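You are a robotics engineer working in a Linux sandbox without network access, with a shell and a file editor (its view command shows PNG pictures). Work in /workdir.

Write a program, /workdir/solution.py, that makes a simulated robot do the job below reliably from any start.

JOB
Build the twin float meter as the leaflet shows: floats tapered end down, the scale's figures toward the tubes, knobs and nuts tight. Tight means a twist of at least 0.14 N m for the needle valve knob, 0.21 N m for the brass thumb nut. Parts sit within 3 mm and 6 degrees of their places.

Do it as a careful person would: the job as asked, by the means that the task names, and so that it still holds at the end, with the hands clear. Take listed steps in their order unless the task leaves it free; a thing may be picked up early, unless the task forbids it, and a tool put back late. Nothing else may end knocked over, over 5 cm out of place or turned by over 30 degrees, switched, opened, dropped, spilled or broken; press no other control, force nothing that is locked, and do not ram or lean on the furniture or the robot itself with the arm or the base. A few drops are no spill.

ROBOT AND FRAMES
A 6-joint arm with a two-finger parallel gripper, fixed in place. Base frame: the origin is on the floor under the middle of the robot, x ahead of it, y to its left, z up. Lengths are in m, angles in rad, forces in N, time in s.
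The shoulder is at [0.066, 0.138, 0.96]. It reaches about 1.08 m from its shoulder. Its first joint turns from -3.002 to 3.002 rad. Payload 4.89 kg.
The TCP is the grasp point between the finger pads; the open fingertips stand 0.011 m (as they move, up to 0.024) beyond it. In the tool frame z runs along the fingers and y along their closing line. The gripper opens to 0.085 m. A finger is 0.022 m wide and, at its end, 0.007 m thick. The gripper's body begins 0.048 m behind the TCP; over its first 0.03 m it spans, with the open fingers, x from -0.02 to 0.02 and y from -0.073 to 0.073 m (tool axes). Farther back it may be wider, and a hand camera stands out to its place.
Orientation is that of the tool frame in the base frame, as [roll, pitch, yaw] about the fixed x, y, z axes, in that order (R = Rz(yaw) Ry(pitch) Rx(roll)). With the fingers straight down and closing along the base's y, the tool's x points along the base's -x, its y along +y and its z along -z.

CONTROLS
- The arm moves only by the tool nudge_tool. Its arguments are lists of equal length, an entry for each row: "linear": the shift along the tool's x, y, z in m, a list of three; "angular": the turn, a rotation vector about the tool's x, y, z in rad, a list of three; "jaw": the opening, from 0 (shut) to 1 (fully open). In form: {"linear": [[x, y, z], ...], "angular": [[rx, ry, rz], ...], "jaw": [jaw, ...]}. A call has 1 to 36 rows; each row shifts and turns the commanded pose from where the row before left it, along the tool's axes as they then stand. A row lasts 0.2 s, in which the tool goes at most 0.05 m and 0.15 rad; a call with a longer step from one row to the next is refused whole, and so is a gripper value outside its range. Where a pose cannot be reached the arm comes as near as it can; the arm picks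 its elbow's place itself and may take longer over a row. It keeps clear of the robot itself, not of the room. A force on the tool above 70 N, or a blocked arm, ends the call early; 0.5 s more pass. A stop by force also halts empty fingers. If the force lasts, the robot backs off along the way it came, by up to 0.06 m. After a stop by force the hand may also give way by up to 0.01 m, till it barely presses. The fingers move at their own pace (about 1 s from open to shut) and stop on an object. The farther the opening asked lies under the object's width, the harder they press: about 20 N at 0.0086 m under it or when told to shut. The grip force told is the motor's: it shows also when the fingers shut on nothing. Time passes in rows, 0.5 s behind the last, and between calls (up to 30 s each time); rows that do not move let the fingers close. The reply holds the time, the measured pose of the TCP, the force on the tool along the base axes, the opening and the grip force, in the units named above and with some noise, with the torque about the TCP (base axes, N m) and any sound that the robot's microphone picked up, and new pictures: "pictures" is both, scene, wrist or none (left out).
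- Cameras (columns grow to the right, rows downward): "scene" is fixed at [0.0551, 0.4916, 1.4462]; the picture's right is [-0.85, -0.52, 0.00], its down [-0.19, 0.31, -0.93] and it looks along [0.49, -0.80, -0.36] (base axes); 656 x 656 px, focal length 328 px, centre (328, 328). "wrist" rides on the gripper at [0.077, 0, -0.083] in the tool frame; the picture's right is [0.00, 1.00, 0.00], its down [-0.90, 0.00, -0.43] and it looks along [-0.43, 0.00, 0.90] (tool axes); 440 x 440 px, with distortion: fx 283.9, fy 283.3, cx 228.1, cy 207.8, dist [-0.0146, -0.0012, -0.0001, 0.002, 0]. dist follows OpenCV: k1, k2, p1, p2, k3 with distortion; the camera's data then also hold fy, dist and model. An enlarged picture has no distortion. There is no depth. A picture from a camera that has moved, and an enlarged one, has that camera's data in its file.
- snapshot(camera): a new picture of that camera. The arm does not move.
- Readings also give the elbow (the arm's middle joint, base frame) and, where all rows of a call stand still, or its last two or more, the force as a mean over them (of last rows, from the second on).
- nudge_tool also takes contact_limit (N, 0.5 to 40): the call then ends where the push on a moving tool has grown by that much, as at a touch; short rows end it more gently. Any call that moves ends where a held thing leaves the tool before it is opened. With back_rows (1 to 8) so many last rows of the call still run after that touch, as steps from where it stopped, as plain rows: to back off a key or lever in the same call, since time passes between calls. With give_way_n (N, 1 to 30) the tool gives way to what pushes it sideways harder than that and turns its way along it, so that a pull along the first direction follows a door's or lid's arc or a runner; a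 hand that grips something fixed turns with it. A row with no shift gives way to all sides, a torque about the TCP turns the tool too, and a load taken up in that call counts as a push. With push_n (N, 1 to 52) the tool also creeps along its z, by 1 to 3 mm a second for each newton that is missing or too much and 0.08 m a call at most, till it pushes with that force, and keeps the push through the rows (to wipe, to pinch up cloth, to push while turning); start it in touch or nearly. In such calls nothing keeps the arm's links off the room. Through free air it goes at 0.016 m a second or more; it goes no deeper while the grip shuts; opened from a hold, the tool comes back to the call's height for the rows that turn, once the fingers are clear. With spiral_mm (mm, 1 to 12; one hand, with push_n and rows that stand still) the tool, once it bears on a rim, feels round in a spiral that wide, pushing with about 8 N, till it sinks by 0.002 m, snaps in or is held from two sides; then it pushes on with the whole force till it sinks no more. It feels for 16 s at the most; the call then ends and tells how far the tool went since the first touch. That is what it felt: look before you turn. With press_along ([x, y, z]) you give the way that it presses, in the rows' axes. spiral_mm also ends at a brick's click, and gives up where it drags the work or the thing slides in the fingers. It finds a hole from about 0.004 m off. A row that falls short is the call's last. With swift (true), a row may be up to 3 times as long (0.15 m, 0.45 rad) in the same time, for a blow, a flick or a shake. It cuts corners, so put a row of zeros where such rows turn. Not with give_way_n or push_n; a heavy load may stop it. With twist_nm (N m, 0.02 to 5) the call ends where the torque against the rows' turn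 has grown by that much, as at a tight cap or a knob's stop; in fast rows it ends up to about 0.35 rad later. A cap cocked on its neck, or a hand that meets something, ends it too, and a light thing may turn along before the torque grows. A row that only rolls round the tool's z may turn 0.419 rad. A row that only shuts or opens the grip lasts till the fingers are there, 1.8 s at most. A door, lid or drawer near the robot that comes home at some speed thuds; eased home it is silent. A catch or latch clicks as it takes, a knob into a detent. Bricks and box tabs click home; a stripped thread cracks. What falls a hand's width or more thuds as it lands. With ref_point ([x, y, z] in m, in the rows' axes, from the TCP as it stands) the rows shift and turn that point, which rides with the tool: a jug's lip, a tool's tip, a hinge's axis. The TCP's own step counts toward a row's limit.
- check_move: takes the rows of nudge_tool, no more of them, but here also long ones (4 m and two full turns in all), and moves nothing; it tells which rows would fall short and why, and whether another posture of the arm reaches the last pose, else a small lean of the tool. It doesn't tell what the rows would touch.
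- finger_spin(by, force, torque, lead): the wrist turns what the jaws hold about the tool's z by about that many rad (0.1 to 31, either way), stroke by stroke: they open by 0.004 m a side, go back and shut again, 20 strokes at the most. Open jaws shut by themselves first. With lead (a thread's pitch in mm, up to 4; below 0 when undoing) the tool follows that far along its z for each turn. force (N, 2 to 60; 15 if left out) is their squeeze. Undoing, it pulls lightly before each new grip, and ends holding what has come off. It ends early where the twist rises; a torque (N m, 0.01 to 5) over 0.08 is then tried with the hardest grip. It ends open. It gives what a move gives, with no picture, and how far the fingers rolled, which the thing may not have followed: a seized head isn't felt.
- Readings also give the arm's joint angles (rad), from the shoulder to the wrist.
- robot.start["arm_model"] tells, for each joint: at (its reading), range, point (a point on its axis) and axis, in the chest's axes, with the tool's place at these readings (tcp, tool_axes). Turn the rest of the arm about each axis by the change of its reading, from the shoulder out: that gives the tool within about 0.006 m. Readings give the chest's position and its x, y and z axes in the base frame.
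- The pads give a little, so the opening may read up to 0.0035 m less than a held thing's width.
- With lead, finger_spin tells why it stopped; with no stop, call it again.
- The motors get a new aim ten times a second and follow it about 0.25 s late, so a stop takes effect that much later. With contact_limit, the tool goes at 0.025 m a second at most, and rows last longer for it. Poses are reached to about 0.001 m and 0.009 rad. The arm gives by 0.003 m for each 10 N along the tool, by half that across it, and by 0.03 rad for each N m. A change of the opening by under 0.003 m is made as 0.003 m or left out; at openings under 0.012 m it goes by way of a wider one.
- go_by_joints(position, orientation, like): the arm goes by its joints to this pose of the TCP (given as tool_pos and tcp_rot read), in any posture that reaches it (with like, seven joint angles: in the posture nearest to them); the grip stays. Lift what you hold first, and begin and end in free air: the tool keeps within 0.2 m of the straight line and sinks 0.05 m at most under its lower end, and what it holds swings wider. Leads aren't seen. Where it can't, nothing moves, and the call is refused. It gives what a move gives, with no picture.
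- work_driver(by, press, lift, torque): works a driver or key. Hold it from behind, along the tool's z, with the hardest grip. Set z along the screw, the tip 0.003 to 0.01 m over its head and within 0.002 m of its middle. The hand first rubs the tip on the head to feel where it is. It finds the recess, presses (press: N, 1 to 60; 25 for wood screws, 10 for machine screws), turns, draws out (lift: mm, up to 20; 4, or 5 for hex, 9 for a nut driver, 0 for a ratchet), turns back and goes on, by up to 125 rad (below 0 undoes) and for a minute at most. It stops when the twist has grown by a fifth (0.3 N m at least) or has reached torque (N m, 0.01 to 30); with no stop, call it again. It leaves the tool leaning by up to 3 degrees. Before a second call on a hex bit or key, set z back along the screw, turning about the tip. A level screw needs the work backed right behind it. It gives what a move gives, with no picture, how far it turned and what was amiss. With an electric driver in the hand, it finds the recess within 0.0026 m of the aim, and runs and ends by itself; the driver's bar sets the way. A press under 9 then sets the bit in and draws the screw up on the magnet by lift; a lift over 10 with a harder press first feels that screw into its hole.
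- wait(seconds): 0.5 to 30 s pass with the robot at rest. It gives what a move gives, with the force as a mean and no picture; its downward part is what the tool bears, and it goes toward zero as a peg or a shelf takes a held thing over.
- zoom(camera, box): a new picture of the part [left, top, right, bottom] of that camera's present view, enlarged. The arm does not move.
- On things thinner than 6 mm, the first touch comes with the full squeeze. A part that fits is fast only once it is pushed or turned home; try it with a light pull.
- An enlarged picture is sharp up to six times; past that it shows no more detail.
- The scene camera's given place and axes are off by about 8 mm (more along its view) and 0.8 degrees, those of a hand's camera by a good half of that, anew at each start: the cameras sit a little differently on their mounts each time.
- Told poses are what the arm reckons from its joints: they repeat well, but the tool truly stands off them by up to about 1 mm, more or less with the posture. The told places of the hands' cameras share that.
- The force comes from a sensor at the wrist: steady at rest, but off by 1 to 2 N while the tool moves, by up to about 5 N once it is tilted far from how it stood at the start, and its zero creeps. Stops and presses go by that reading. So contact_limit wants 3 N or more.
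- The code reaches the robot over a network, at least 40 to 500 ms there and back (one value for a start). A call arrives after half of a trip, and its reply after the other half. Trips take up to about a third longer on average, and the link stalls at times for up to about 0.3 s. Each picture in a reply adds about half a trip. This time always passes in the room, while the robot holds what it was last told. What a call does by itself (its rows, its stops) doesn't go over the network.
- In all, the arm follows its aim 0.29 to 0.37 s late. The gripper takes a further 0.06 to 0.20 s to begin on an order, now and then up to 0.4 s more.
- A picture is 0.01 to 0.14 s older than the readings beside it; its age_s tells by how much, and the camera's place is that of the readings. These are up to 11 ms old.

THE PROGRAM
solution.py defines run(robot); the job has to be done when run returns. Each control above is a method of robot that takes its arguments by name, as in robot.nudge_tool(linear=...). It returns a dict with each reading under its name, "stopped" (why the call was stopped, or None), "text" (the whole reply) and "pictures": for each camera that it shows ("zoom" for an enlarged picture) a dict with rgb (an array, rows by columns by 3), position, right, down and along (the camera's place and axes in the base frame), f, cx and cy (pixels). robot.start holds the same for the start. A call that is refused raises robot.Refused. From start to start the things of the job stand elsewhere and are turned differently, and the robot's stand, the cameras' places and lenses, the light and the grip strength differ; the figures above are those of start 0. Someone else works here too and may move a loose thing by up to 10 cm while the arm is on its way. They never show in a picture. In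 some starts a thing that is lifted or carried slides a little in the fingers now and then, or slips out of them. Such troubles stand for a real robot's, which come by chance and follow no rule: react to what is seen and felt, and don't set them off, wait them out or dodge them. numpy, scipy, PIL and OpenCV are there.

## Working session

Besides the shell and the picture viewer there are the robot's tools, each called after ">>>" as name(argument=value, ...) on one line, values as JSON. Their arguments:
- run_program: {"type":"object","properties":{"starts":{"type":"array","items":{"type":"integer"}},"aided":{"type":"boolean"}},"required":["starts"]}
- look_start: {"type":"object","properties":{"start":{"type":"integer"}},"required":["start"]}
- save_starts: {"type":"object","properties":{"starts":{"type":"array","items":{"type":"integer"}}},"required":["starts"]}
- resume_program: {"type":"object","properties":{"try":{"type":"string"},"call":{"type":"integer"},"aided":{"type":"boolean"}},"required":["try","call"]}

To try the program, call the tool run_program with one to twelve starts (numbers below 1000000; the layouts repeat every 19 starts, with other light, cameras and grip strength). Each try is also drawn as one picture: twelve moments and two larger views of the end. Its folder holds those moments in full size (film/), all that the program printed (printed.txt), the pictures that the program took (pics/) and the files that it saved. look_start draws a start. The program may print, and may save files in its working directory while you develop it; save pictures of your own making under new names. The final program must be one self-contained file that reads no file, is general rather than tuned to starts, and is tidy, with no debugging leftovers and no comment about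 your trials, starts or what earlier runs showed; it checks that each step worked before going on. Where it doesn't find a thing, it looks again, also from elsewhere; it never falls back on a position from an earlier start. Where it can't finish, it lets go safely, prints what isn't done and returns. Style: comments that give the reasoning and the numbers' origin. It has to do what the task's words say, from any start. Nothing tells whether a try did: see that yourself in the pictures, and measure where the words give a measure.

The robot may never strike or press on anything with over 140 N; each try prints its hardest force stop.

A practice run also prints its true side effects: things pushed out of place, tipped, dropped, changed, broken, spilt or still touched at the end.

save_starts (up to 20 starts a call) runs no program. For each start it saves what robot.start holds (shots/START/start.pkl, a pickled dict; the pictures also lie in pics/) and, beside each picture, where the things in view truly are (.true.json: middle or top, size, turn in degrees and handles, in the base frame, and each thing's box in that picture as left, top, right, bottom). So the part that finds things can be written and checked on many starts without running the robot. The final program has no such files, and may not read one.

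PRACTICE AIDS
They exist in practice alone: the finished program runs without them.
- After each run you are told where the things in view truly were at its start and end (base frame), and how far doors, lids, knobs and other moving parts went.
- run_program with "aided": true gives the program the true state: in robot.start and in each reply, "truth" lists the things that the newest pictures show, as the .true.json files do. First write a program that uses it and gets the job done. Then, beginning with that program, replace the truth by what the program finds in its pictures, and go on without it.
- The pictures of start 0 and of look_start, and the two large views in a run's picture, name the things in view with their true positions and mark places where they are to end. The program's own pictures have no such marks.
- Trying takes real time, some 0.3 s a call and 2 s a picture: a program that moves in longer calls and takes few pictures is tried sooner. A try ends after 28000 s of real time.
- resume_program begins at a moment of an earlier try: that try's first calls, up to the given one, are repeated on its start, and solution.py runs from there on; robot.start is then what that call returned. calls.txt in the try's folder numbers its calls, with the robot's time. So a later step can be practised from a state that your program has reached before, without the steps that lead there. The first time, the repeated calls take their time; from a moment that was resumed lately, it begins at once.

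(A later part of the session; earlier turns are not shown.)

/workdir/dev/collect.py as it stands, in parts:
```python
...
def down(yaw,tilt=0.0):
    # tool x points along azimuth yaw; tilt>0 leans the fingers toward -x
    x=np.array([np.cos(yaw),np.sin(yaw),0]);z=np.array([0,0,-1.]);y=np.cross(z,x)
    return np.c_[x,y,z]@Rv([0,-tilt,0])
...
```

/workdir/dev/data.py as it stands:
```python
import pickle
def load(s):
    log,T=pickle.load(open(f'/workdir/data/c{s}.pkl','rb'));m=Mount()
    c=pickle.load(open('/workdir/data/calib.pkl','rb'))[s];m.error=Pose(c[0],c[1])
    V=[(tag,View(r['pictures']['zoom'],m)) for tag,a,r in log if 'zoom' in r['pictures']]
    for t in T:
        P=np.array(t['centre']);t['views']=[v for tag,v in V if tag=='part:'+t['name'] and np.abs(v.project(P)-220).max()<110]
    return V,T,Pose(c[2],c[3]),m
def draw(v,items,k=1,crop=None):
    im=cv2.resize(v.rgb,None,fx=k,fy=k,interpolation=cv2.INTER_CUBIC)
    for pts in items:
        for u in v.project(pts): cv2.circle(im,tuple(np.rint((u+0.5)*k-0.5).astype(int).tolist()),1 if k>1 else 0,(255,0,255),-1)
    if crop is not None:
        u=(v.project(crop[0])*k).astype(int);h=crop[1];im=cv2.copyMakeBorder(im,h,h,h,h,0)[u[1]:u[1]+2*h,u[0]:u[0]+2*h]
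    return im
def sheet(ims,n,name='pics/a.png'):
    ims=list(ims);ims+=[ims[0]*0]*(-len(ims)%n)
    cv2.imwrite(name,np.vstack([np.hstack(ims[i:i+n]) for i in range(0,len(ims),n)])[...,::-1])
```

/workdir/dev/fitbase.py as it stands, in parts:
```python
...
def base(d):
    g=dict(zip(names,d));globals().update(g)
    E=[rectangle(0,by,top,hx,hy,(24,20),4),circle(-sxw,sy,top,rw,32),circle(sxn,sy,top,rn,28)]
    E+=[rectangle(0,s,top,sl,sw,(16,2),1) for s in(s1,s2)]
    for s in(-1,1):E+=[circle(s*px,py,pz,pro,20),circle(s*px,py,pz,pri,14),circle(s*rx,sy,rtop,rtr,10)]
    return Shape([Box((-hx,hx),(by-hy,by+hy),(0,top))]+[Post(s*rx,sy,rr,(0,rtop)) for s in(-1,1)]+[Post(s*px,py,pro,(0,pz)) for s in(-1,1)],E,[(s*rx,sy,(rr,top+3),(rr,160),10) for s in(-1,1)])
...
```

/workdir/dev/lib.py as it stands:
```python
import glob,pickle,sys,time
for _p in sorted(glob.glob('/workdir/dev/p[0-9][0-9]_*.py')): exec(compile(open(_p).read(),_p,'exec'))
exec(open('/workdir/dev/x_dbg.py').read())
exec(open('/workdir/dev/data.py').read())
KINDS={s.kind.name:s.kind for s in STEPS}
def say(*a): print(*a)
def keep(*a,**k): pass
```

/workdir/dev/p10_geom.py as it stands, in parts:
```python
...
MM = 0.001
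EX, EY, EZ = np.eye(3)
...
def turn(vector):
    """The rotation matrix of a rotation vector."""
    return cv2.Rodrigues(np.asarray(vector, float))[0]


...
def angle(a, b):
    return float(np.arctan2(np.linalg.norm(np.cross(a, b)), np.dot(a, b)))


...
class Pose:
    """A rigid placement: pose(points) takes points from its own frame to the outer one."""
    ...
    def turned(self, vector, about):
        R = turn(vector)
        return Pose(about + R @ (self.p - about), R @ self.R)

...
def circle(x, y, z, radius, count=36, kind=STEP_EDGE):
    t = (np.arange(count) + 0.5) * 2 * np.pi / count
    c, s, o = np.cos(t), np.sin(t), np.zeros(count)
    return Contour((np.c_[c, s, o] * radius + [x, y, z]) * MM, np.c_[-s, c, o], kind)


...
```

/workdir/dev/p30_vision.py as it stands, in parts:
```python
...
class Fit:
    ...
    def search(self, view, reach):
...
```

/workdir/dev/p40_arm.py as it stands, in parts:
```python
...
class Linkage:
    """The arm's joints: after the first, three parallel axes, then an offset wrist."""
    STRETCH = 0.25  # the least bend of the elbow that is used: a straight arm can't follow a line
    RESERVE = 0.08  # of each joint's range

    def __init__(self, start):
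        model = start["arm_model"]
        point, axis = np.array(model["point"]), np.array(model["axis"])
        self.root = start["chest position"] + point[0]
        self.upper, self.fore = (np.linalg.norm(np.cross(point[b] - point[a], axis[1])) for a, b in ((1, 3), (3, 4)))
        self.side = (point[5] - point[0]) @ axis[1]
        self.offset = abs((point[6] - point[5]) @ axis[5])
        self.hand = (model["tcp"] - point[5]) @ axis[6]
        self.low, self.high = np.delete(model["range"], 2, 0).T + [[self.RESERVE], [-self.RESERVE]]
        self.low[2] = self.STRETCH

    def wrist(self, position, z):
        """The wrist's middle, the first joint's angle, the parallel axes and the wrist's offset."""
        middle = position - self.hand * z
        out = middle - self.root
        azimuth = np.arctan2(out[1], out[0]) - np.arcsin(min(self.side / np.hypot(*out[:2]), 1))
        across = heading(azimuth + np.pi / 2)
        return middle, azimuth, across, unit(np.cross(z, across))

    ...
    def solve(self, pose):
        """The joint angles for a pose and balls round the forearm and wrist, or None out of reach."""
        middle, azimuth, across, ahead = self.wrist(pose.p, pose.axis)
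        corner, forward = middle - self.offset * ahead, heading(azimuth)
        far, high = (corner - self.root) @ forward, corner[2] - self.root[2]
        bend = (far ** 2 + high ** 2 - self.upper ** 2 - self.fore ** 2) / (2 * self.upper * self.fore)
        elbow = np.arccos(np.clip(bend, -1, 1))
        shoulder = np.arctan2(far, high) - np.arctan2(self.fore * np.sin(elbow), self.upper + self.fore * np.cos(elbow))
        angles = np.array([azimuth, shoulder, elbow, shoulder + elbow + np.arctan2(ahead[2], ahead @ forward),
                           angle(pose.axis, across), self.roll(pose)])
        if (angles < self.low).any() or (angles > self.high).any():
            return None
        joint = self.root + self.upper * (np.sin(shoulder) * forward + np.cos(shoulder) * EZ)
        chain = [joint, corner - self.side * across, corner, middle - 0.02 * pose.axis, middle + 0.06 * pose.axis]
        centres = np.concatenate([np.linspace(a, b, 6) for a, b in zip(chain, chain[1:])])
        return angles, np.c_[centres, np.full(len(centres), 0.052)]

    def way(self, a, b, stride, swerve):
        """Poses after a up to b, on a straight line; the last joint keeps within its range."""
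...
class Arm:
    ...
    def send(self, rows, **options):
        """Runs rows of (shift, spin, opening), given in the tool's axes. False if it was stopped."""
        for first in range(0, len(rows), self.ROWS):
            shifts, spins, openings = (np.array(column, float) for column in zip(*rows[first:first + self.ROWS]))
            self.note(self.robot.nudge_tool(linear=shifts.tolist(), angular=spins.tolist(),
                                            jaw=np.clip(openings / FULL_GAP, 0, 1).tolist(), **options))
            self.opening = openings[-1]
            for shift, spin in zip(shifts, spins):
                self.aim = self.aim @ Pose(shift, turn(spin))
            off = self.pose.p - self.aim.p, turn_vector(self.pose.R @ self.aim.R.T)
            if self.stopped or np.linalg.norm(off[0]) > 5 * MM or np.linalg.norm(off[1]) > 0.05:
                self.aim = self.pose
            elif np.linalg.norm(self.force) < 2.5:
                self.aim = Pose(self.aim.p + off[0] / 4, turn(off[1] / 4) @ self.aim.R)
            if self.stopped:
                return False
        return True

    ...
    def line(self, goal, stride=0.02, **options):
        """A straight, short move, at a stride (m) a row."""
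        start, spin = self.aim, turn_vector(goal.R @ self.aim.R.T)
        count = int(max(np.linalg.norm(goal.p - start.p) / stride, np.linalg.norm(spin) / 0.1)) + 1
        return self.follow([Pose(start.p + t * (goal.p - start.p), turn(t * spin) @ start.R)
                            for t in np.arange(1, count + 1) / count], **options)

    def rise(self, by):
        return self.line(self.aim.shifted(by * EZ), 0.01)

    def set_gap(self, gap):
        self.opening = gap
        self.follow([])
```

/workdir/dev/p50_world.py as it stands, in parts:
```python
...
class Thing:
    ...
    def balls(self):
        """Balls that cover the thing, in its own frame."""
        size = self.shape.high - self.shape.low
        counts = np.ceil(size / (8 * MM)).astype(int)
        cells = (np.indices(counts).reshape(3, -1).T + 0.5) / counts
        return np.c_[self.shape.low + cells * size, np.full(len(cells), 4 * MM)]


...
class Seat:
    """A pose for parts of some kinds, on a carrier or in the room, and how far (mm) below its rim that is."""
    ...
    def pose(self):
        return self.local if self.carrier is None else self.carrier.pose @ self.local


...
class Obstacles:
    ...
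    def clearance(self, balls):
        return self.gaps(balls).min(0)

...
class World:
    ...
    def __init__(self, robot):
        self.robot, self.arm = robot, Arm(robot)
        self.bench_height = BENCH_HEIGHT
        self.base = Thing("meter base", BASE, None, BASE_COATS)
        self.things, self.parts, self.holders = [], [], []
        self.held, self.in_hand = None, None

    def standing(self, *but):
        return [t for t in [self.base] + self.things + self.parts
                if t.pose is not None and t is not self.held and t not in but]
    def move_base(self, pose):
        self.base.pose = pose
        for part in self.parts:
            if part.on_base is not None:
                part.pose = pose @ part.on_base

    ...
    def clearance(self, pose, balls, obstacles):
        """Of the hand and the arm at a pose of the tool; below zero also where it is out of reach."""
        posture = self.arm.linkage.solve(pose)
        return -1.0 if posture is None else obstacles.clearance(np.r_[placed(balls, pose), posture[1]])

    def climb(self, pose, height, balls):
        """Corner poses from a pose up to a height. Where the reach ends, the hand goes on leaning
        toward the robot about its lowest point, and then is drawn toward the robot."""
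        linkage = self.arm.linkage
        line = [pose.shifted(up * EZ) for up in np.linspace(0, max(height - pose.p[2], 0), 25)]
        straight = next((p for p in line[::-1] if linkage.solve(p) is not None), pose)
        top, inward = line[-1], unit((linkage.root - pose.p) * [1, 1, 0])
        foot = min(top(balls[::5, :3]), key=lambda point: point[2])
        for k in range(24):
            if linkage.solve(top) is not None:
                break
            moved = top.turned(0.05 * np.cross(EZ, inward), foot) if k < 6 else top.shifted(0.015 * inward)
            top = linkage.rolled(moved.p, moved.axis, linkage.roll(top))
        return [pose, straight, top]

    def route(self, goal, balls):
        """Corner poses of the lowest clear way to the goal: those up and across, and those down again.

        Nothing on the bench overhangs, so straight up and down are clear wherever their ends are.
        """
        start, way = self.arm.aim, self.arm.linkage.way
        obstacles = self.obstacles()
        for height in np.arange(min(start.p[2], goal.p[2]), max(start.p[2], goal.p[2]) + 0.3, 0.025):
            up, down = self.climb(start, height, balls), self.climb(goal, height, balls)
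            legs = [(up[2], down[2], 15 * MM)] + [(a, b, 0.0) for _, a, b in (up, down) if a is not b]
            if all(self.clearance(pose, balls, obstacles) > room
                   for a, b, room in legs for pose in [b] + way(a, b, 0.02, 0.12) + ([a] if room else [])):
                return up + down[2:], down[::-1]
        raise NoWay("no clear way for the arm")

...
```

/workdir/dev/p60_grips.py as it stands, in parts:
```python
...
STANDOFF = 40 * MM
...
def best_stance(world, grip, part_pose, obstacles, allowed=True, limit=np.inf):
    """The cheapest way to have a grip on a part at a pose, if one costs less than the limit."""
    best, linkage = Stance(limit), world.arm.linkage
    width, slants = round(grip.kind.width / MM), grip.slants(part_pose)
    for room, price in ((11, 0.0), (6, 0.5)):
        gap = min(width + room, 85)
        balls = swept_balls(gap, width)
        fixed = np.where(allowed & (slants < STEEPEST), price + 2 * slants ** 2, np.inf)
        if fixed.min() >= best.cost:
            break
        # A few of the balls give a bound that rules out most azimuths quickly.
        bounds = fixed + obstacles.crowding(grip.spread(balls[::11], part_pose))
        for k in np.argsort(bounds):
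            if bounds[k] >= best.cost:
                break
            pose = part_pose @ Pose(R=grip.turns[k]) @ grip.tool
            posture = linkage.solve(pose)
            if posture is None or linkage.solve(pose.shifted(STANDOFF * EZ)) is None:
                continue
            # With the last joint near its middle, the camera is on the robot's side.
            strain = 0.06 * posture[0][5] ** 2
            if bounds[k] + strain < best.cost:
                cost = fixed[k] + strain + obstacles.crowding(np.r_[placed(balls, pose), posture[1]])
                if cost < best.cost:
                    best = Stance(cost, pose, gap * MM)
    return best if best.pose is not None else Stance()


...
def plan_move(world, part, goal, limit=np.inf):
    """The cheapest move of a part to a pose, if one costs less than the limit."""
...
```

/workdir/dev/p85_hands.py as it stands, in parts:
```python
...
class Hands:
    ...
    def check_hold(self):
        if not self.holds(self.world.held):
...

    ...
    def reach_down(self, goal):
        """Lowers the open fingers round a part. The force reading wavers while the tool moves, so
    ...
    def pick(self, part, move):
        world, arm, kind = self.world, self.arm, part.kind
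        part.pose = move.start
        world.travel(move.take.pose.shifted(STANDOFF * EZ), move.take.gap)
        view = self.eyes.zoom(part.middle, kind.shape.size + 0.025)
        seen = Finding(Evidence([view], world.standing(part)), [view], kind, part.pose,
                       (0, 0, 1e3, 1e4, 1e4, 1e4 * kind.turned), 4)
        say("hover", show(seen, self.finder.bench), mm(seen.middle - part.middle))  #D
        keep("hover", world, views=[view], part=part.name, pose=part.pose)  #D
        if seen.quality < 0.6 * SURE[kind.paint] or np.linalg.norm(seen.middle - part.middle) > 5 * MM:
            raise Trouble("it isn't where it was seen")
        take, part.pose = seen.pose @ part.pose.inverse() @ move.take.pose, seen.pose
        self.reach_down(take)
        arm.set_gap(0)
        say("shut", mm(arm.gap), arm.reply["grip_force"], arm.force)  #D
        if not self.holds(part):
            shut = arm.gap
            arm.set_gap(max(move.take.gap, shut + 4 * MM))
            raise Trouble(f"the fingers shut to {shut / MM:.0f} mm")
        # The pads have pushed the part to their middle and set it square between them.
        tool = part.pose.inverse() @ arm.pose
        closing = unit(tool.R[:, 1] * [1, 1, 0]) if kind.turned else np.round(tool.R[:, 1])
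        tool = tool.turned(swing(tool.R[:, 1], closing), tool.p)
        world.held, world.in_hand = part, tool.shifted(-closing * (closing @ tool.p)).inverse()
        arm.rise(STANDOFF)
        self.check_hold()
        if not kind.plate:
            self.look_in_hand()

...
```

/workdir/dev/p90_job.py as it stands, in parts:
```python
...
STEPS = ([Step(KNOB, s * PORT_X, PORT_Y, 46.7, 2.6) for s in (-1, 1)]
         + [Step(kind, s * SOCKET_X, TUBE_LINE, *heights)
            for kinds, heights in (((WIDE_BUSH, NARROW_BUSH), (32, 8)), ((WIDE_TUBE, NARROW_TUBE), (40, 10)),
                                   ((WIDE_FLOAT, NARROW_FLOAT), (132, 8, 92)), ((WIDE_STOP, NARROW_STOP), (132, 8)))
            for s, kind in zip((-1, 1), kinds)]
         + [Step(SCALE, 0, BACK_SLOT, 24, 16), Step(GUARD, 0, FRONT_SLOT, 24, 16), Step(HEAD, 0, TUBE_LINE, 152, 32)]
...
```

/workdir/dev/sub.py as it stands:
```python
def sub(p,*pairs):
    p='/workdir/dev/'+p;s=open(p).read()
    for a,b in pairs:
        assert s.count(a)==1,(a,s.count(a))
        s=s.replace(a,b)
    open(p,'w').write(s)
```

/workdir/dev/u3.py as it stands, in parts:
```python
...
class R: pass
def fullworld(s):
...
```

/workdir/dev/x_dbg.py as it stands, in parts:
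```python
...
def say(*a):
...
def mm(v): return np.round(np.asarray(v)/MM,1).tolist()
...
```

```bash
cd /workdir; for d in runs/01[3-7]_start*; do echo "$d steps $(grep -c '=====' $d/log.txt) troubles: $(grep TROUBLE $d/log.txt | cut -c13-90 | sort | uniq -c | tr '\n' ';') slid: $(grep inhand $d/log.txt | grep -c False)"; done; grep -h "inhand" runs/017_start*/log.txt | grep False | cut -c1-170
```

```text
runs/013_start0 steps 15 troubles:       1 TROUBLE it isn't where it was seen []; slid: 2
runs/013_start10 steps 12 troubles:       1 TROUBLE the fingers shut to 0 mm []; slid: 3
runs/013_start13 steps 15 troubles:       3 TROUBLE it isn't where it was seen [];      1 TROUBLE the arm was stopped on its way: stopped in row 12: the force on the to; slid: 5
runs/013_start3 steps 15 troubles:       1 TROUBLE it doesn't go into its place [];      2 TROUBLE it slipped out of the fingers []; slid: 4
runs/014_start0 steps 14 troubles:      12 TROUBLE it doesn't get tight [];      1 TROUBLE it slipped out of the fingers []; slid: 1
runs/014_start10 steps 15 troubles:       1 TROUBLE a stroke was stopped: stopped in row 10: the held thing left the tool;;      1 TROUBLE it doesn't get tight []; slid: 5
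runs/014_start2 steps 15 troubles:       2 TROUBLE it isn't seen in its place []; slid: 0
runs/014_start3 steps 11 troubles:       1 TROUBLE it isn't seen in its place [];      1 TROUBLE the arm was stopped on its way: stopped in row 15: the held thing left;      4 TROUBLE the fingers met something on the way down []; slid: 4
runs/014_start4 steps 11 troubles:       1 TROUBLE the fingers shut to 0 mm []; slid: 2
runs/014_start7 steps 15 troubles:  slid: 2
runs/015_start0 steps 0 troubles:  slid: 0
runs/016_start0 steps 0 troubles:  slid: 0
runs/017_start0 steps 15 troubles:       1 TROUBLE its twist came to 0.16 N m only;      1 TROUBLE its twist came to 0.18 N m only;      1 TROUBLE its twist came to 0.19 N m only;      1 TROUBLE the arm was stopped on its way: stopped in row 6: the held thing left ; slid: 1
runs/017_start1 steps 15 troubles:       1 TROUBLE it isn't where it was seen []; slid: 0
runs/017_start10 steps 0 troubles:  slid: 0
runs/017_start12 steps 0 troubles:  slid: 0
runs/017_start3 steps 11 troubles:       1 TROUBLE the arm was stopped on its way: stopped in row 16: the held thing left;      1 TROUBLE the arm was stopped on its way: stopped in row 5: the force on the too; slid: 1
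runs/017_start4 steps 0 troubles:  slid: 0
runs/017_start5 steps 11 troubles:       1 TROUBLE it isn't seen in its place [];      1 TROUBLE the arm was stopped on its way: stopped in row 5: the held thing left ; slid: 4
runs/017_start6 steps 0 troubles:  slid: 0
runs/017_start8 steps 1 troubles:       1 TROUBLE it isn't where it was seen [];     10 TROUBLE the fingers shut to 0 mm []; slid: 0
runs/017_start9 steps 15 troubles:  slid: 2
  1383  424 inhand 0.57 86 [0.8, 0.28, 0.36, 0.34, 0.3] False [-0.2, -0.4, 3.4] [ 0.1  0.2 -0.1] gap 80.0
  1222  349 inhand 0.57 48 [0.74, 0.77, 0.76, 0.49, 0.76] False [0.5, -0.4, -0.9] [-0.1  1.7  0. ] gap 12.2
   647  182 inhand 0.21 76 [0.81, 0.54, 0.5, 0.46, 0.34] False [0.4, 0.1, 2.5] [ 0.   0.4 -0. ] gap 25.6
   652  185 inhand 0.2 75 [0.83, 0.55, 0.51, 0.41, 0.36] False [0.2, 0.0, 2.6] [-0.  0.  0.] gap 25.6
  1124  327 inhand 0.26 194 [0.4, 0.15, 0.2, 0.12, 0.14] False [1.9, 0.5, -3.8] [ 0.1 -0.5  0. ] gap 19.6
  1172  349 inhand 0.53 80 [0.65, 0.65, 0.65, 0.64, 0.39] False [1.5, 0.4, 0.6] [-0.   2.5  0. ] gap 17.6
  1129  318 inhand 0.6 77 [0.72, 0.72, 0.71, 0.73, 0.39] False [0.9, -0.2, -1.2] [-0.   1.3  0. ] gap 17.7
  1157  333 inhand 0.6 55 [0.76, 0.59, 0.76, 0.53, 0.75] False [0.6, 0.2, 0.4] [0.3 1.9 0. ] gap 12.2
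```

```bash
cd /workdir; grep -v "  lower" runs/017_start3/log.txt | awk '/===== scale/{f=1} f' | cut -c1-190 | grep -v " feel " | head -40; echo; for s in 0 1 9 3 5; do grep -h "inhand\|=====" runs/017_start$s/log.txt | awk '/=====/{printf "\n%s %s:", $4,$5} /inhand/{printf " %s",$4}'| tr '\n' ' '; echo; done
```

```text
  1344  403 ===== scale plate
  1344  403 plan seat 0.44 grip [-0.0, -1.6, 98.9] 10 slant 10
  1354  407 hover scale plate q1.34 c0.66 s0.00 e0.68 n75 at [253.0, 57.0, 56.0] tilt 0 [-0.3, -0.0, -0.0]
  1361  410 shut 79.9 27.6 [-0.7  0.3  1.5]
  1372  414 inhand 0.87 86 [0.88, 0.41, 0.38, 0.38, 0.35] True [0.2, -0.4, 0.0] [-0.1  0.1 -0.2] gap 79.9
  1384  417 base [-0.4, -0.5, -0.0] -0.06 0.68 145
  1473  471 inhand 0.35 88 [0.42, 0.42, 0.37, 0.2, 0.17] True [0.4, -0.6, 0.1] [ 0.1  0.6 -0. ] gap 79.9
  1485  473 TROUBLE the arm was stopped on its way: stopped in row 5: the force on the tool changed by as much as was asked; the commanded pose now lies on the row's line, as far along as th
  1499  477 inhand 0.43 89 [0.42, 0.34, 0.35, 0.23, 0.24] True [-0.9, 0.1, -0.1] [-0.  -0.6 -0.2] gap 79.9
  1511  480 HEARD ['heard: thud']
  1511  480 STOPPED stopped in row 8: the held thing left the tool; the commanded pose is now the measured one
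  1523  486 inspect 2 ['scale plate q0.45 c0.30 s0.09 e0.23 n74 at [329.0, 24.0, 59.0] tilt 175']
  1528  488 inspect 3 ['scale plate q0.00 c0.00 s0.00 e0.00 n1 at [431.0, 24.0, 52.0] tilt 180']
  1564  518 guesses scale plate 50 [(np.float64(1.36), [0.582, -0.082, 0.022]), (np.float64(0.85), [0.582, -0.107, 0.014]), (np.float64(0.83), [0.582, -0.068, 0.015]), (np.float64(0.61), [0.
  1576  522 inspect 2 ['scale plate q0.10 c0.98 s0.92 e0.04 n155 at [612.0, -80.0, 57.0] tilt 171']
  1584  526 inspect 2 ['scale plate q0.09 c0.99 s0.94 e0.04 n114 at [620.0, -121.0, 42.0] tilt 64']
  1592  530 inspect 2 ['scale plate q0.09 c0.98 s0.93 e0.03 n174 at [610.0, -74.0, 52.0] tilt 0']
  1592  530 guesses scale plate 10 [(np.float64(0.57), [0.546, -0.016, 0.052]), (np.float64(0.51), [0.573, 0.078, 0.027])]
  1602  534 inspect 2 ['scale plate q0.39 c0.95 s0.67 e0.11 n156 at [581.0, 0.0, 23.0] tilt 100']
  1611  538 inspect 2 ['scale plate q0.07 c1.00 s0.97 e0.04 n123 at [619.0, 76.0, 40.0] tilt 67']
  1705  608 guesses scale plate 50 [(np.float64(1.15), [0.225, 0.404, 0.04]), (np.float64(0.67), [0.223, 0.415, 0.009])]
  1719  612 inspect 2 ['scale plate q0.51 c0.99 s0.63 e0.16 n181 at [244.0, 416.0, 33.0] tilt 109']
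  1723  614 inspect 3 ['scale plate q0.42 c0.97 s0.65 e0.09 n235 at [243.0, 411.0, 38.0] tilt 71']
  1731  618 inspect 2 ['scale plate q0.37 c0.92 s0.64 e0.09 n181 at [227.0, 418.0, 15.0] tilt 88']
  1731  618 guesses scale plate 10 [(np.float64(0.59), [0.232, 0.383, 0.052])]
  1742  622 inspect 2 ['scale plate q0.64 c0.99 s0.65 e0.31 n74 at [247.0, 417.0, 30.0] tilt 80']
  1748  624 inspect 3 ['scale plate q0.46 c0.99 s0.70 e0.18 n168 at [231.0, 388.0, 52.0] tilt 180']
  1753  625 DONE 10 cpu 187
  1763  629 end wide tube bush [-23.0, 8.4, 41.0] [0.772, 0.79] 0
  1763  629 end wide sight tube [-23.0, 8.4, 90.0] [0.78, 0.88] 0
  1763  629 end wide float [-23.0, 7.0, 51.0] [0.78, 0.803] 0
  1763  629 end wide float stop [-23.0, 7.0, 142.0] [0.872, 0.892] 0
  1763  629 end narrow tube bush [21.6, 7.6, 41.0] [0.772, 0.79] 0
  1763  629 end narrow sight tube [20.9, 6.9, 90.0] [0.78, 0.88] 0
  1763  629 end narrow float [19.4, 6.9, 51.0] [0.78, 0.803] 0
  1763  629 end narrow float stop [21.6, 7.6, 142.0] [0.872, 0.892] 0
  1763  629 end scale plate [293.8, 22.1, 64.0] [0.744, 0.863] 48
  1763  629 end splash guard [251.4, -0.5, 56.0] [0.744, 0.848] 4
  1763  629 end head block [252.0, -63.4, 12.0] [0.744, 0.76] 0
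  1763  629 end needle valve knob [-35.1, -44.6, 56.0] [0.781, 0.811] 0

 needle valve: 0.86 0.85 needle valve: 0.83 0.82 wide tube: 0.75 0.79 narrow tube: 0.81 0.76 wide sight: 0.74 0.57 narrow sight: 0.56 0.56 wide float: 0.66 0.62 narrow float: 0.75 0.7 wide float: 0.87 0.89 narrow float: 0.88 0.87 scale plate: 0.57 0.86 splash guard: 0.65 head block: 0.86 0.95 brass thumb: 0.89 0.91 0.88 brass thumb: 0.9 0.85
 needle valve: 0.75 0.81 needle valve: 0.82 0.85 wide tube: 0.82 0.8 narrow tube: 0.7 0.77 wide sight: 0.63 0.52 narrow sight: 0.49 0.54 wide float: 0.62 0.64 narrow float: 0.7 0.71 wide float: 0.85 0.91 narrow float: 0.8 0.88 scale plate: 0.83 splash guard: 0.57 head block: 0.83 0.91 brass thumb: 0.8 0.83 brass thumb: 0.88 0.88
 needle valve: 0.84 0.81 needle valve: 0.83 0.82 wide tube: 0.75 0.75 narrow tube: 0.7 0.74 wide sight: 0.39 0.41 narrow sight: 0.37 0.41 wide float: 0.6 0.6 narrow float: 0.6 0.72 wide float: 0.85 0.88 narrow float: 0.82 0.84 scale plate: 0.9 splash guard: 0.57 head block: 0.74 0.71 brass thumb: 0.89 0.86 brass thumb: 0.88 0.88
 needle valve: 0.69 0.77 needle valve: 0.86 0.82 wide tube: 0.83 0.77 narrow tube: 0.78 0.77 wide sight: 0.53 0.53 narrow sight: 0.5 0.64 0.56 wide float: 0.77 0.75 narrow float: 0.57 0.77 wide float: 0.86 0.85 narrow float: 0.78 0.8 scale plate: 0.87 0.35 0.43
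 needle valve: 0.79 0.81 needle valve: 0.78 0.21 0.2 0.81 wide tube: 0.76 0.76 narrow tube: 0.74 0.71 wide sight: 0.48 0.44 narrow sight: 0.39 0.22 0.26 0.38 wide float: 0.62 0.53 narrow float: 0.68 0.75 wide float: 0.84 0.86 narrow float: 0.84 0.8 scale plate: 0.76
```

```bash
cd /workdir; cat > /tmp/e.py <<'E'
exec(open('/workdir/dev/sub.py').read())
sub('p40_arm.py',
("""        self.low[2] = self.STRETCH
""","""        # The forearm meets the pedestal's mast from -1.85 rad on, and the camera the forearm from 2.6 rad.
        self.low[0], self.low[2], self.high[4] = -1.8, self.STRETCH, 2.5
"""),
("""            if self.stopped or np.linalg.norm(off[0]) > 5 * MM or np.linalg.norm(off[1]) > 0.05:
                self.aim = self.pose
            elif np.linalg.norm(self.force) < 2.5:
                self.aim = Pose(self.aim.p + off[0] / 4, turn(off[1] / 4) @ self.aim.R)
            if self.stopped:
                return False
""","""            if not self.stopped and (np.linalg.norm(off[0]) > 6 * MM or np.linalg.norm(off[1]) > 0.06):
                self.stopped = "it fell short of its aim"
                say("SHORT", mm(off[0]), off[1].round(2), self.reply["text"][:300])  #D
            if self.stopped:
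                self.aim = self.pose
                return False
            if np.linalg.norm(self.force) < 2.5:
                self.aim = Pose(self.aim.p + off[0] / 4, turn(off[1] / 4) @ self.aim.R)
"""))
sub('p50_world.py',
("""        self.held, self.in_hand = None, None

    def standing""","""        self.held, self.in_hand = None, None
        self.failed = []  # poses of the tool at which the present part couldn't be taken

    def standing"""))
sub('p60_grips.py',
("""            strain = 0.06 * posture[0][5] ** 2
""","""            strain = 0.06 * posture[0][5] ** 2 + 1.5 * sum(
                np.linalg.norm(pose.p - other.p) < 0.02 and np.trace(pose.R.T @ other.R) > 2.8 for other in world.failed)
"""))
sub('p85_hands.py',
("""        self.reach_down(take)
        arm.set_gap(0)
""","""        world.failed.append(take)
        self.reach_down(take)
        arm.set_gap(0)
"""),
("""        arm.rise(STANDOFF)
        self.check_hold()
        if not kind.plate:""","""        arm.rise(STANDOFF)
        self.check_hold()
        world.failed.clear()
        if not kind.plate:"""))
E
python3 /tmp/e.py; (OMP_NUM_THREADS=1 python3 dev/u4.py 8 14 0 1 2 3 4 5 6 > /tmp/o1 2>&1 & OMP_NUM_THREADS=1 python3 dev/u4.py 7 9 10 11 12 13 15 16 17 18 > /tmp/o2 2>&1; wait); grep -v lean /tmp/o1 /tmp/o2
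```

```text
/tmp/o1:8 dist 0.697
/tmp/o1:Traceback (most recent call last):
/tmp/o1:  File "/workdir/dev/u4.py", line 17, in <module>
/tmp/o1:    go(w,m.take.pose.shifted(STANDOFF*EZ),m.take.gap,n+' take')
/tmp/o1:         ^^^^^^^^^^^
/tmp/o1:AttributeError: 'NoneType' object has no attribute 'pose'
/tmp/o2:7 dist 0.668
/tmp/o2:9 dist 0.732
/tmp/o2:10 dist 0.673
/tmp/o2:11 dist 0.718
/tmp/o2:12 dist 0.792
/tmp/o2:13 dist 0.724
/tmp/o2:15 dist 0.724
/tmp/o2:16 dist 0.625
/tmp/o2:17 dist 0.647
/tmp/o2:18 dist 0.669
```

```bash
cd /workdir; cat > /tmp/a.py <<'E'
import sys;sys.argv=['x'];exec(open('dev/u3.py').read())
for s in (8,14,15,18,12):
    w,f,h=fullworld(s);L=w.arm.linkage
    print(s,'base yaw',round(w.base.pose.yaw,2),[ (p.name[:12],round(float(L.wrist(p.middle,-EZ)[1]),2),round(float(np.linalg.norm((p.middle-L.root)[:2])),2)) for p in w.parts if L.wrist(p.middle,-EZ)[1]<-1.5])
for lim in (-1.8,-1.83):
  w,f,h=fullworld(8);w.arm.linkage.low[0]=lim;line=''
  for st in STEPS:
        seat=Seat([st.kind],st.release,w.base,st.depth);part=min((p for p in w.parts if p.kind is st.kind and p.on_base is None),key=lambda p:np.linalg.norm(p.middle-seat.pose.p))
        m=plan_move(w,part,seat.pose)
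        line+=f' | {st.kind.name[:10]} {m.cost:.1f}'+(f' sl{np.degrees(angle(m.take.pose.axis,-EZ)):.0f}' if m.take else '')
        part.on_base=st.end;w.move_base(w.base.pose)
  print(line)
E
OMP_NUM_THREADS=1 python3 /tmp/a.py
```

```text
8 base yaw -3.13 [('scale plate', -1.82, 0.71), ('splash guard', -1.87, 0.65), ('head block', -1.93, 0.61), ('needle valve', -1.71, 0.62), ('brass thumb ', -1.78, 0.74), ('needle valve', -1.62, 0.5), ('brass thumb ', -2.04, 0.47)]
14 base yaw -2.36 []
15 base yaw -2.35 []
18 base yaw -2.36 [('brass thumb ', -1.57, 0.59)]
12 base yaw -2.35 []
 | needle val 0.0 sl0 | needle val 0.0 sl0 | wide tube  2.4 sl10 | narrow tub 2.5 sl10 | wide sight 0.2 sl10 | narrow sig 0.2 sl0 | wide float 0.4 sl0 | narrow flo 0.4 sl0 | wide float 0.5 sl0 | narrow flo 0.8 sl0 | scale plat 0.4 sl10 | splash gua inf | head block 1.6 sl20 | brass thum 1.3 sl23 | brass thum 4.0 sl31
 | needle val 0.0 sl0 | needle val 0.0 sl0 | wide tube  2.4 sl10 | narrow tub 2.5 sl10 | wide sight 0.2 sl10 | narrow sig 0.2 sl0 | wide float 0.4 sl0 | narrow flo 0.4 sl0 | wide float 0.5 sl0 | narrow flo 0.8 sl0 | scale plat 0.4 sl10 | splash gua inf | head block 1.6 sl20 | brass thum 1.3 sl23 | brass thum 4.0 sl31
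```

```bash
cd /workdir; cat > /tmp/a.py <<'E'
exec(open('/workdir/dev/lib.py').read())
import re
s=pickle.load(open('shots/8/start.pkl','rb'));L=Linkage(s);L.low[0]=-3;L.high[4]=3
out=pickle.load(open('runs/018_start8/checks.pkl','rb'))
ok=[];bad=[]
for poses,r in out:
    m=re.search(r'would fall short: row (\d+)',r['text']);k=int(m.group(1))-1 if m else len(poses)
    A=[L.solve(Pose(*p))[0] for p in poses]
    ok+=[a for a in A[:k] if a[0]<-1.6]
    if m and A[k][0]<-1.5: bad.append(A[k])
ok=np.array(ok);bad=np.array(bad)
import matplotlib;matplotlib.use('Agg')
E
python3 -c "import matplotlib" 2>&1; sed -i '$d' /tmp/a.py; cat >> /tmp/a.py <<'E'
im=np.full((700,900,3),255,np.uint8)
def px(a): return int((a[0]+2.4)*1000),int(600-(a[1]+0.6)*350)
for v in np.arange(-2.3,-1.55,0.1): cv2.line(im,(px((v,0))[0],0),(px((v,0))[0],700),(220,220,220));cv2.putText(im,f'{v:.1f}',(px((v,0))[0]-15,690),0,0.5,(0,0,0))
for v in np.arange(-0.6,1.2,0.2): cv2.line(im,(0,px((0,v))[1]),(900,px((0,v))[1]),(220,220,220));cv2.putText(im,f'{v:.1f}',(5,px((0,v))[1]),0,0.5,(0,0,0))
for a in ok: cv2.circle(im,px(a),3,(0,160,0),-1)
for a in bad: cv2.circle(im,px(a),4,(0,0,255),-1)
cv2.imwrite('pics/a.png',im)
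E
OMP_NUM_THREADS=1 python3 /tmp/a.py
```

```text
Traceback (most recent call last):
  File "<string>", line 1, in <module>
    import matplotlib
ModuleNotFoundError: No module named 'matplotlib'
```

View /workdir/pics/a.png

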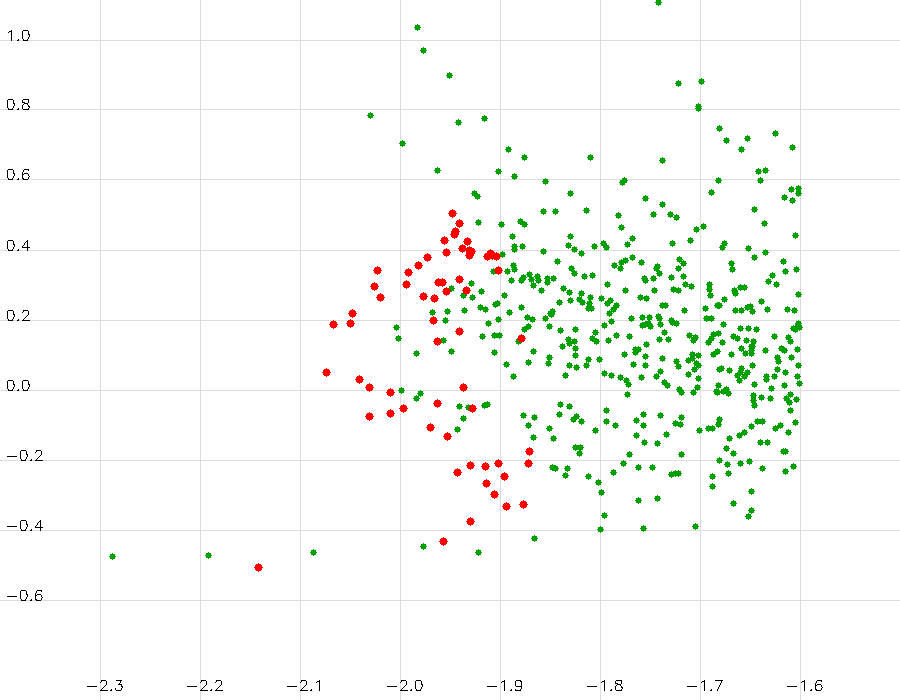

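```bash
cd /workdir; cat > /tmp/e.py <<'E'
exec(open('/workdir/dev/sub.py').read())
sub('p40_arm.py',
("""        # The forearm meets the pedestal's mast from -1.85 rad on, and the camera the forearm from 2.6 rad.
        self.low[0], self.low[2], self.high[4] = -1.8, self.STRETCH, 2.5
""","""        self.low[2], self.high[4] = self.STRETCH, self.FOLD
"""),
("""    RESERVE = 0.08  # of each joint's range
""","""    RESERVE = 0.08  # of each joint's range
    FOLD = 2.5  # of the fifth joint: from 2.6 rad on the camera may meet the forearm
    # How far the first joint can turn, by the shoulder's angle, before the forearm meets the pedestal's mast.
    MAST = (-0.1, 0.2, 0.5, 0.8), (-1.8, -1.86, -1.86, -1.92)
"""),
("""        if (angles < self.low).any() or (angles > self.high).any():""",
"""        if (angles < self.low).any() or (angles > self.high).any() or azimuth < np.interp(shoulder, *self.MAST):"""))
E
python3 /tmp/e.py; cat > /tmp/a.py <<'E'
import sys;sys.argv=['x'];exec(open('dev/u3.py').read())
w,f,h=fullworld(8);line=''
for st in STEPS:
        seat=Seat([st.kind],st.release,w.base,st.depth);part=min((p for p in w.parts if p.kind is st.kind and p.on_base is None),key=lambda p:np.linalg.norm(p.middle-seat.pose.p))
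        m=plan_move(w,part,seat.pose)
        line+=f' | {st.kind.name[:10]} {m.cost:.1f}'+(f' sl{np.degrees(angle(m.take.pose.axis,-EZ)):.0f}' if m.take else '')
        part.on_base=st.end;w.move_base(w.base.pose)
print(line)
E
OMP_NUM_THREADS=1 python3 /tmp/a.py &  OMP_NUM_THREADS=1 python3 dev/u4.py 8 14 0 1 2 3 4 5 6 2>&1 | grep -v lean; wait
```

```text
 | needle val 0.0 sl0 | needle val 0.0 sl0 | wide tube  2.4 sl10 | narrow tub 2.5 sl10 | wide sight 0.2 sl10 | narrow sig 0.2 sl0 | wide float 0.4 sl0 | narrow flo 0.4 sl0 | wide float 0.5 sl0 | narrow flo 0.8 sl0 | scale plat 0.4 sl10 | splash gua inf | head block 1.1 sl10 | brass thum 1.3 sl23 | brass thum 3.2 sl22
8 dist 0.697
   NOWAY brass thumb nut hover
14 dist 0.695
0 dist 0.719
1 dist 0.632
2 dist 0.576
3 dist 0.575
4 dist 0.79
5 dist 0.598
6 dist 0.773
```

```bash
cd /workdir; cat > /tmp/e.py <<'E'
exec(open('/workdir/dev/sub.py').read())
sub('p50_world.py',
("""        \"\"\"Corner poses from a pose up to a height. Where the reach ends, the hand goes on leaning
        toward the robot about its lowest point, and then is drawn toward the robot.\"\"\"""",
"""        \"\"\"Corner poses from a pose up to a height. Near the mast the arm swings away from it. Where the
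        reach ends, the hand leans toward the robot about its lowest point, and then is drawn toward it.\"\"\""""),
("""        foot = min(top(balls[::5, :3]), key=lambda point: point[2])
""","""        away = max(linkage.MAST[1]) + 0.05 - linkage.wrist(top.p, top.axis)[1]
        if away > 0:
            top = top.turned(away * EZ, linkage.root)
        foot = min(top(balls[::5, :3]), key=lambda point: point[2])
"""),
("""            legs = [(up[2], down[2], 15 * MM)] + [(a, b, 0.0) for _, a, b in (up, down) if a is not b]
            if all(self.clearance(pose, balls, obstacles) > room
                   for a, b, room in legs for pose in [b] + way(a, b, 0.02, 0.12) + ([a] if room else [])):
""","""            legs = [(up[2], down[2], 15 * MM)] + [(a, b, np.clip(self.clearance(a, balls, obstacles) / 2, 0, 15 * MM))
                                                  for _, a, b in (up, down) if a is not b]
            if all(self.clearance(pose, balls, obstacles) > room
                   for a, b, room in legs for pose in [b, a] + way(a, b, 0.02, 0.12)):
"""))
E
python3 /tmp/e.py; (OMP_NUM_THREADS=1 python3 dev/u4.py 8 14 0 1 2 3 4 5 6 > /tmp/o1 2>&1 & OMP_NUM_THREADS=1 python3 dev/u4.py 7 9 10 11 12 13 15 16 17 18 > /tmp/o2 2>&1; wait); cat /tmp/o1 /tmp/o2 | cut -c1-60 | tr '\n' ';'
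```

```text
8 dist 0.697;   lean wide sight tube take 0 3;   lean wide sight tube hover 9 0;   lean narrow sight tube hover 3 0;   lean scale plate take 0 0;   lean scale plate bench 0 0;   lean splash guard take 0 1;   lean splash guard bench 1 0;   lean head block take 0 1;   lean head block hover 1 0;   lean brass thumb nut take 0 2;   lean brass thumb nut hover 2 0;14 dist 0.695;   lean narrow tube bush take 0 6;   lean narrow tube bush hover 6 0;0 dist 0.719;1 dist 0.632;2 dist 0.576;3 dist 0.575;   lean narrow float stop hover 3 0;4 dist 0.79;   lean narrow sight tube take 0 3;   lean narrow sight tube hover 9 0;   lean narrow float take 0 6;   lean narrow float hover 6 0;   lean scale plate hover 0 3;5 dist 0.598;6 dist 0.773;   lean wide sight tube take 0 3;   lean wide sight tube hover 9 0;   lean narrow sight tube take 0 3;   lean narrow sight tube hover 9 0;   lean wide float stop hover 3 0;   lean narrow float stop take 0 6;   lean narrow float stop hover 6 0;   lean brass thumb nut hover 3 0;7 dist 0.668;9 dist 0.732;   lean wide sight tube take 0 6;   lean wide sight tube hover 9 0;10 dist 0.673;   lean wide float stop take 0 3;   lean wide float stop hover 6 0;11 dist 0.718;12 dist 0.792;   lean wide tube bush take 0 3;   lean wide tube bush hover 9 0;   lean narrow tube bush take 0 6;   lean narrow tube bush hover 9 0;   lean wide sight tube hover 3 0;   lean narrow sight tube hover 3 0;   lean narrow float stop take 0 3;   lean narrow float stop hover 3 0;   lean scale plate take 0 3;   lean scale plate bench 3 0;   lean scale plate hover 0 6;13 dist 0.724;   lean narrow tube bush hover 3 0;15 dist 0.724;   lean wide sight tube hover 3 0;   lean wide float take 0 9;   lean wide float hover 9 0;16 dist 0.625;17 dist 0.647;   lean wide float stop take 0 6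;   lean wide float stop hover 6 0;18 dist 0.669;
```

```bash
cd /workdir; python3 - <<'E'
exec(open('/workdir/dev/sub.py').read())
sub('p50_world.py',("for pose in [b, a] + way(a, b, 0.02, 0.12)):","for pose in way(a, b, 0.02, 0.12) + [a] * (a is up[2])):"))
E
awk '/===== scale/{f=1} f' runs/017_start3/log.txt | sed -n 6,16p | cut -c1-150; sed -n 415,421p runs/017_start3/calls.txt | cut -c1-200; for s in 0 1 9 5; do awk '/===== scale/{f=1} /===== head/{f=0} f' runs/017_start$s/log.txt | grep "plan\|feel\|slot\|righted\|TROUBLE\|mounted" | cut -c1-150; echo; done
```

```text
  1384  417 base [-0.4, -0.5, -0.0] -0.06 0.68 145
  1388  419   lower False 9.7 [-1.1 -0.3  0. ] [-0.01 -0.12 -0.04] [0.0, 0.0, 0.0]
  1388  419 feel [0.0, 0.0, 0.0] above 9.7 off [-0.4, -0.4, 9.7]
  1392  422   lower False 9.2 [-1.3 -0.1  0.3] [ 0.   -0.22 -0.05] [0.0, 0.0, 0.0]
  1392  422 feel [0.3, -0.3, -0.0] above 9.2 off [0.2, 0.5, 9.3]
  1397  425   lower False 9.5 [-1.3  0.   0.2] [-0.03 -0.17 -0.04] [0.0, 0.0, 0.0]
  1397  425 feel [-0.3, 0.3, 0.0] above 9.5 off [-0.7, -0.5, 9.5]
  1402  428   lower False 9.2 [-1.3 -0.3  0.8] [ 0.04 -0.2  -0.06] [0.0, 0.0, 0.0]
  1403  429   lower False 9.1 [-1.  -0.3  1.1] [ 0.02 -0.21 -0.04] [0.0, 0.0, 0.0]
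  1403  429 feel [0.0, 0.0, 0.0] above 9.1 off [1.0, 0.6, 9.2]
  1408  432   lower False 9.8 [-0.9 -0.2 -0.1] [-0.09 -0.21 -0.06] [0.0, 0.0, 0.0]
415 1377.0 s nudge_tool
416 1384.3 s nudge_tool
417 1384.7 s zoom
418 1386.5 s nudge_tool
419 1388.0 s nudge_tool
420 1389.5 s nudge_tool
421 1390.9 s nudge_tool
  1355  413 plan seat 0.44 grip [-0.0, -1.6, 98.9] 10 slant 10
  1403  432 feel [0.0, 0.0, 0.0] above 5.5 off [0.7, -0.7, 5.5]
  1408  435 feel [0.3, -0.3, 0.0] above 0.1 off [-0.2, 0.5, 0.2]
  1411  436 slot end True [39.7, -0.0, 10.0] [ 1.   0.8 -0.4]
  1414  437 righted False [0.7 0.1 0.2] [ 0.15 -0.11 -0.03] [0.3, -0.2, 10.8]
  1418  439 slot above -0.4
  1421  442 mounted 1 scale plate q0.63 c0.32 s0.15 e0.46 n47 at [0.0, 34.0, 76.0] tilt 0 [-0.2, -0.2, -0.3]
  1421  442 plan seat 0.44 grip [0.0, 1.6, 98.9] 10 slant 10
  1455  456 feel [0.0, 0.0, 0.0] above 5.9 off [-0.0, -0.0, 5.9]
  1460  459 feel [0.3, -0.3, 0.0] above -0.4 off [0.5, -0.5, -0.4]
  1463  460 slot end True [39.6, 0.4, 9.4] [1.1 1.3 0.3]
  1466  461 righted False [-0.7 -0.2 -0.1] [ 0.05 -0.1  -0.01] [0.2, 0.3, 9.6]
  1470  463 slot above -0.3
  1474  466 mounted 1 splash guard q1.49 c0.85 s0.00 e0.63 n74 at [0.0, -18.0, 76.0] tilt 0 [0.0, -0.2, 0.2]

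  1465  454 plan seat 0.43 grip [-0.0, -1.6, 98.9] 10 slant 10
  1510  471 feel [0.0, 0.0, 0.0] above 5.9 off [-0.5, -0.2, 5.8]
  1515  474 feel [0.3, -0.3, -0.0] above 0.5 off [0.8, -0.0, 0.4]
  1518  475 slot end True [39.5, 0.6, 9.8] [0.1 0.  0.3]
  1521  476 righted False [-0.1 -0.5 -0.1] [ 0.07 -0.02  0.02] [-0.8, 0.2, 9.9]
  1525  478 slot above 0.0
  1529  481 mounted 1 scale plate q0.69 c0.34 s0.16 e0.50 n41 at [-0.0, 34.0, 76.0] tilt 0 [0.1, 0.1, 0.2]
  1529  481 plan seat 0.44 grip [0.0, 1.6, 98.9] 10 slant 10
  1561  494 feel [0.0, 0.0, 0.0] above 0.3 off [0.1, 0.6, 0.4]
  1563  495 slot end True [39.9, -0.4, 10.3] [ 1.9  0.8 -0.1]
  1566  496 righted False [ 1.  -1.4 -0.1] [ 0.05 -0.1  -0.02] [0.9, -0.4, 9.7]
  1570  498 slot above -0.0
  1574  501 mounted 1 splash guard q1.36 c0.86 s0.00 e0.50 n72 at [0.0, -18.0, 75.0] tilt 0 [-0.2, -0.3, -0.5]

  1257  380 plan seat 0.43 grip [-0.0, -1.6, 98.9] 10 slant 10
  1302  397 feel [0.0, 0.0, 0.0] above 5.7 off [0.5, -0.8, 5.6]
  1308  401 feel [0.3, -0.3, -0.0] above 6.1 off [0.1, 0.6, 6.1]
  1313  404 feel [-0.3, 0.3, 0.0] above 0.2 off [-0.2, -0.7, 0.2]
  1315  405 slot end True [40.1, 0.1, 9.9] [ 1.2  0.9 -1.1]
  1318  406 righted False [ 0.1 -0.6 -1. ] [ 0.14 -0.08 -0.02] [0.9, -0.0, 10.5]
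  1322  408 slot above 0.1
  1326  411 mounted 1 scale plate q1.00 c0.48 s0.13 e0.65 n44 at [0.0, 34.0, 76.0] tilt 0 [-0.1, -0.2, 0.5]
  1326  411 plan seat 0.44 grip [0.0, 1.6, 98.9] 10 slant 10
  1357  425 feel [0.0, 0.0, 0.0] above 6.1 off [-0.2, 0.1, 6.1]
  1362  428 feel [0.3, -0.3, -0.0] above 0.1 off [0.6, -0.3, 0.1]
  1365  429 slot end True [40.1, 0.4, 10.1] [ 0.9  0.6 -0.8]
  1368  430 righted False [-0.4 -0.5 -1.6] [ 0.08 -0.06  0.04] [0.8, 0.6, 10.7]
  1372  432 slot above 0.2
  1375  435 mounted 1 splash guard q1.34 c0.81 s0.00 e0.53 n74 at [0.0, -18.0, 76.0] tilt 0 [0.0, -0.2, 0.5]

  1289  411 plan seat 0.44 grip [-0.0, -1.6, 98.9] 10 slant 10
  1332  427 feel [0.0, 0.0, 0.0] above 0.7 off [0.7, 0.2, 0.7]
  1334  428 slot end True [39.4, 0.4, 10.3] [-0.4  1.  -0.1]
  1337  429 righted False [-0.4 -0.2 -0.7] [ 0.14 -0.08 -0.01] [0.3, 0.4, 9.4]
  1341  431 slot above -0.2
  1345  434 mounted 1 scale plate q0.25 c0.01 s0.08 e0.32 n41 at [-0.0, 34.0, 75.0] tilt 0 [-0.1, 0.1, -1.2]
  1356  440 mounted 2 scale plate q0.23 c0.03 s0.07 e0.28 n75 at [0.0, 34.0, 87.0] tilt 0 [-0.2, 0.1, 10.8]
  1356  440 TROUBLE it isn't seen in its place []
  1371  447 mounted 2 scale plate q0.30 c0.04 s0.06 e0.38 n60 at [0.0, 34.0, 73.0] tilt 0 [-0.2, 0.1, -3.2]
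```

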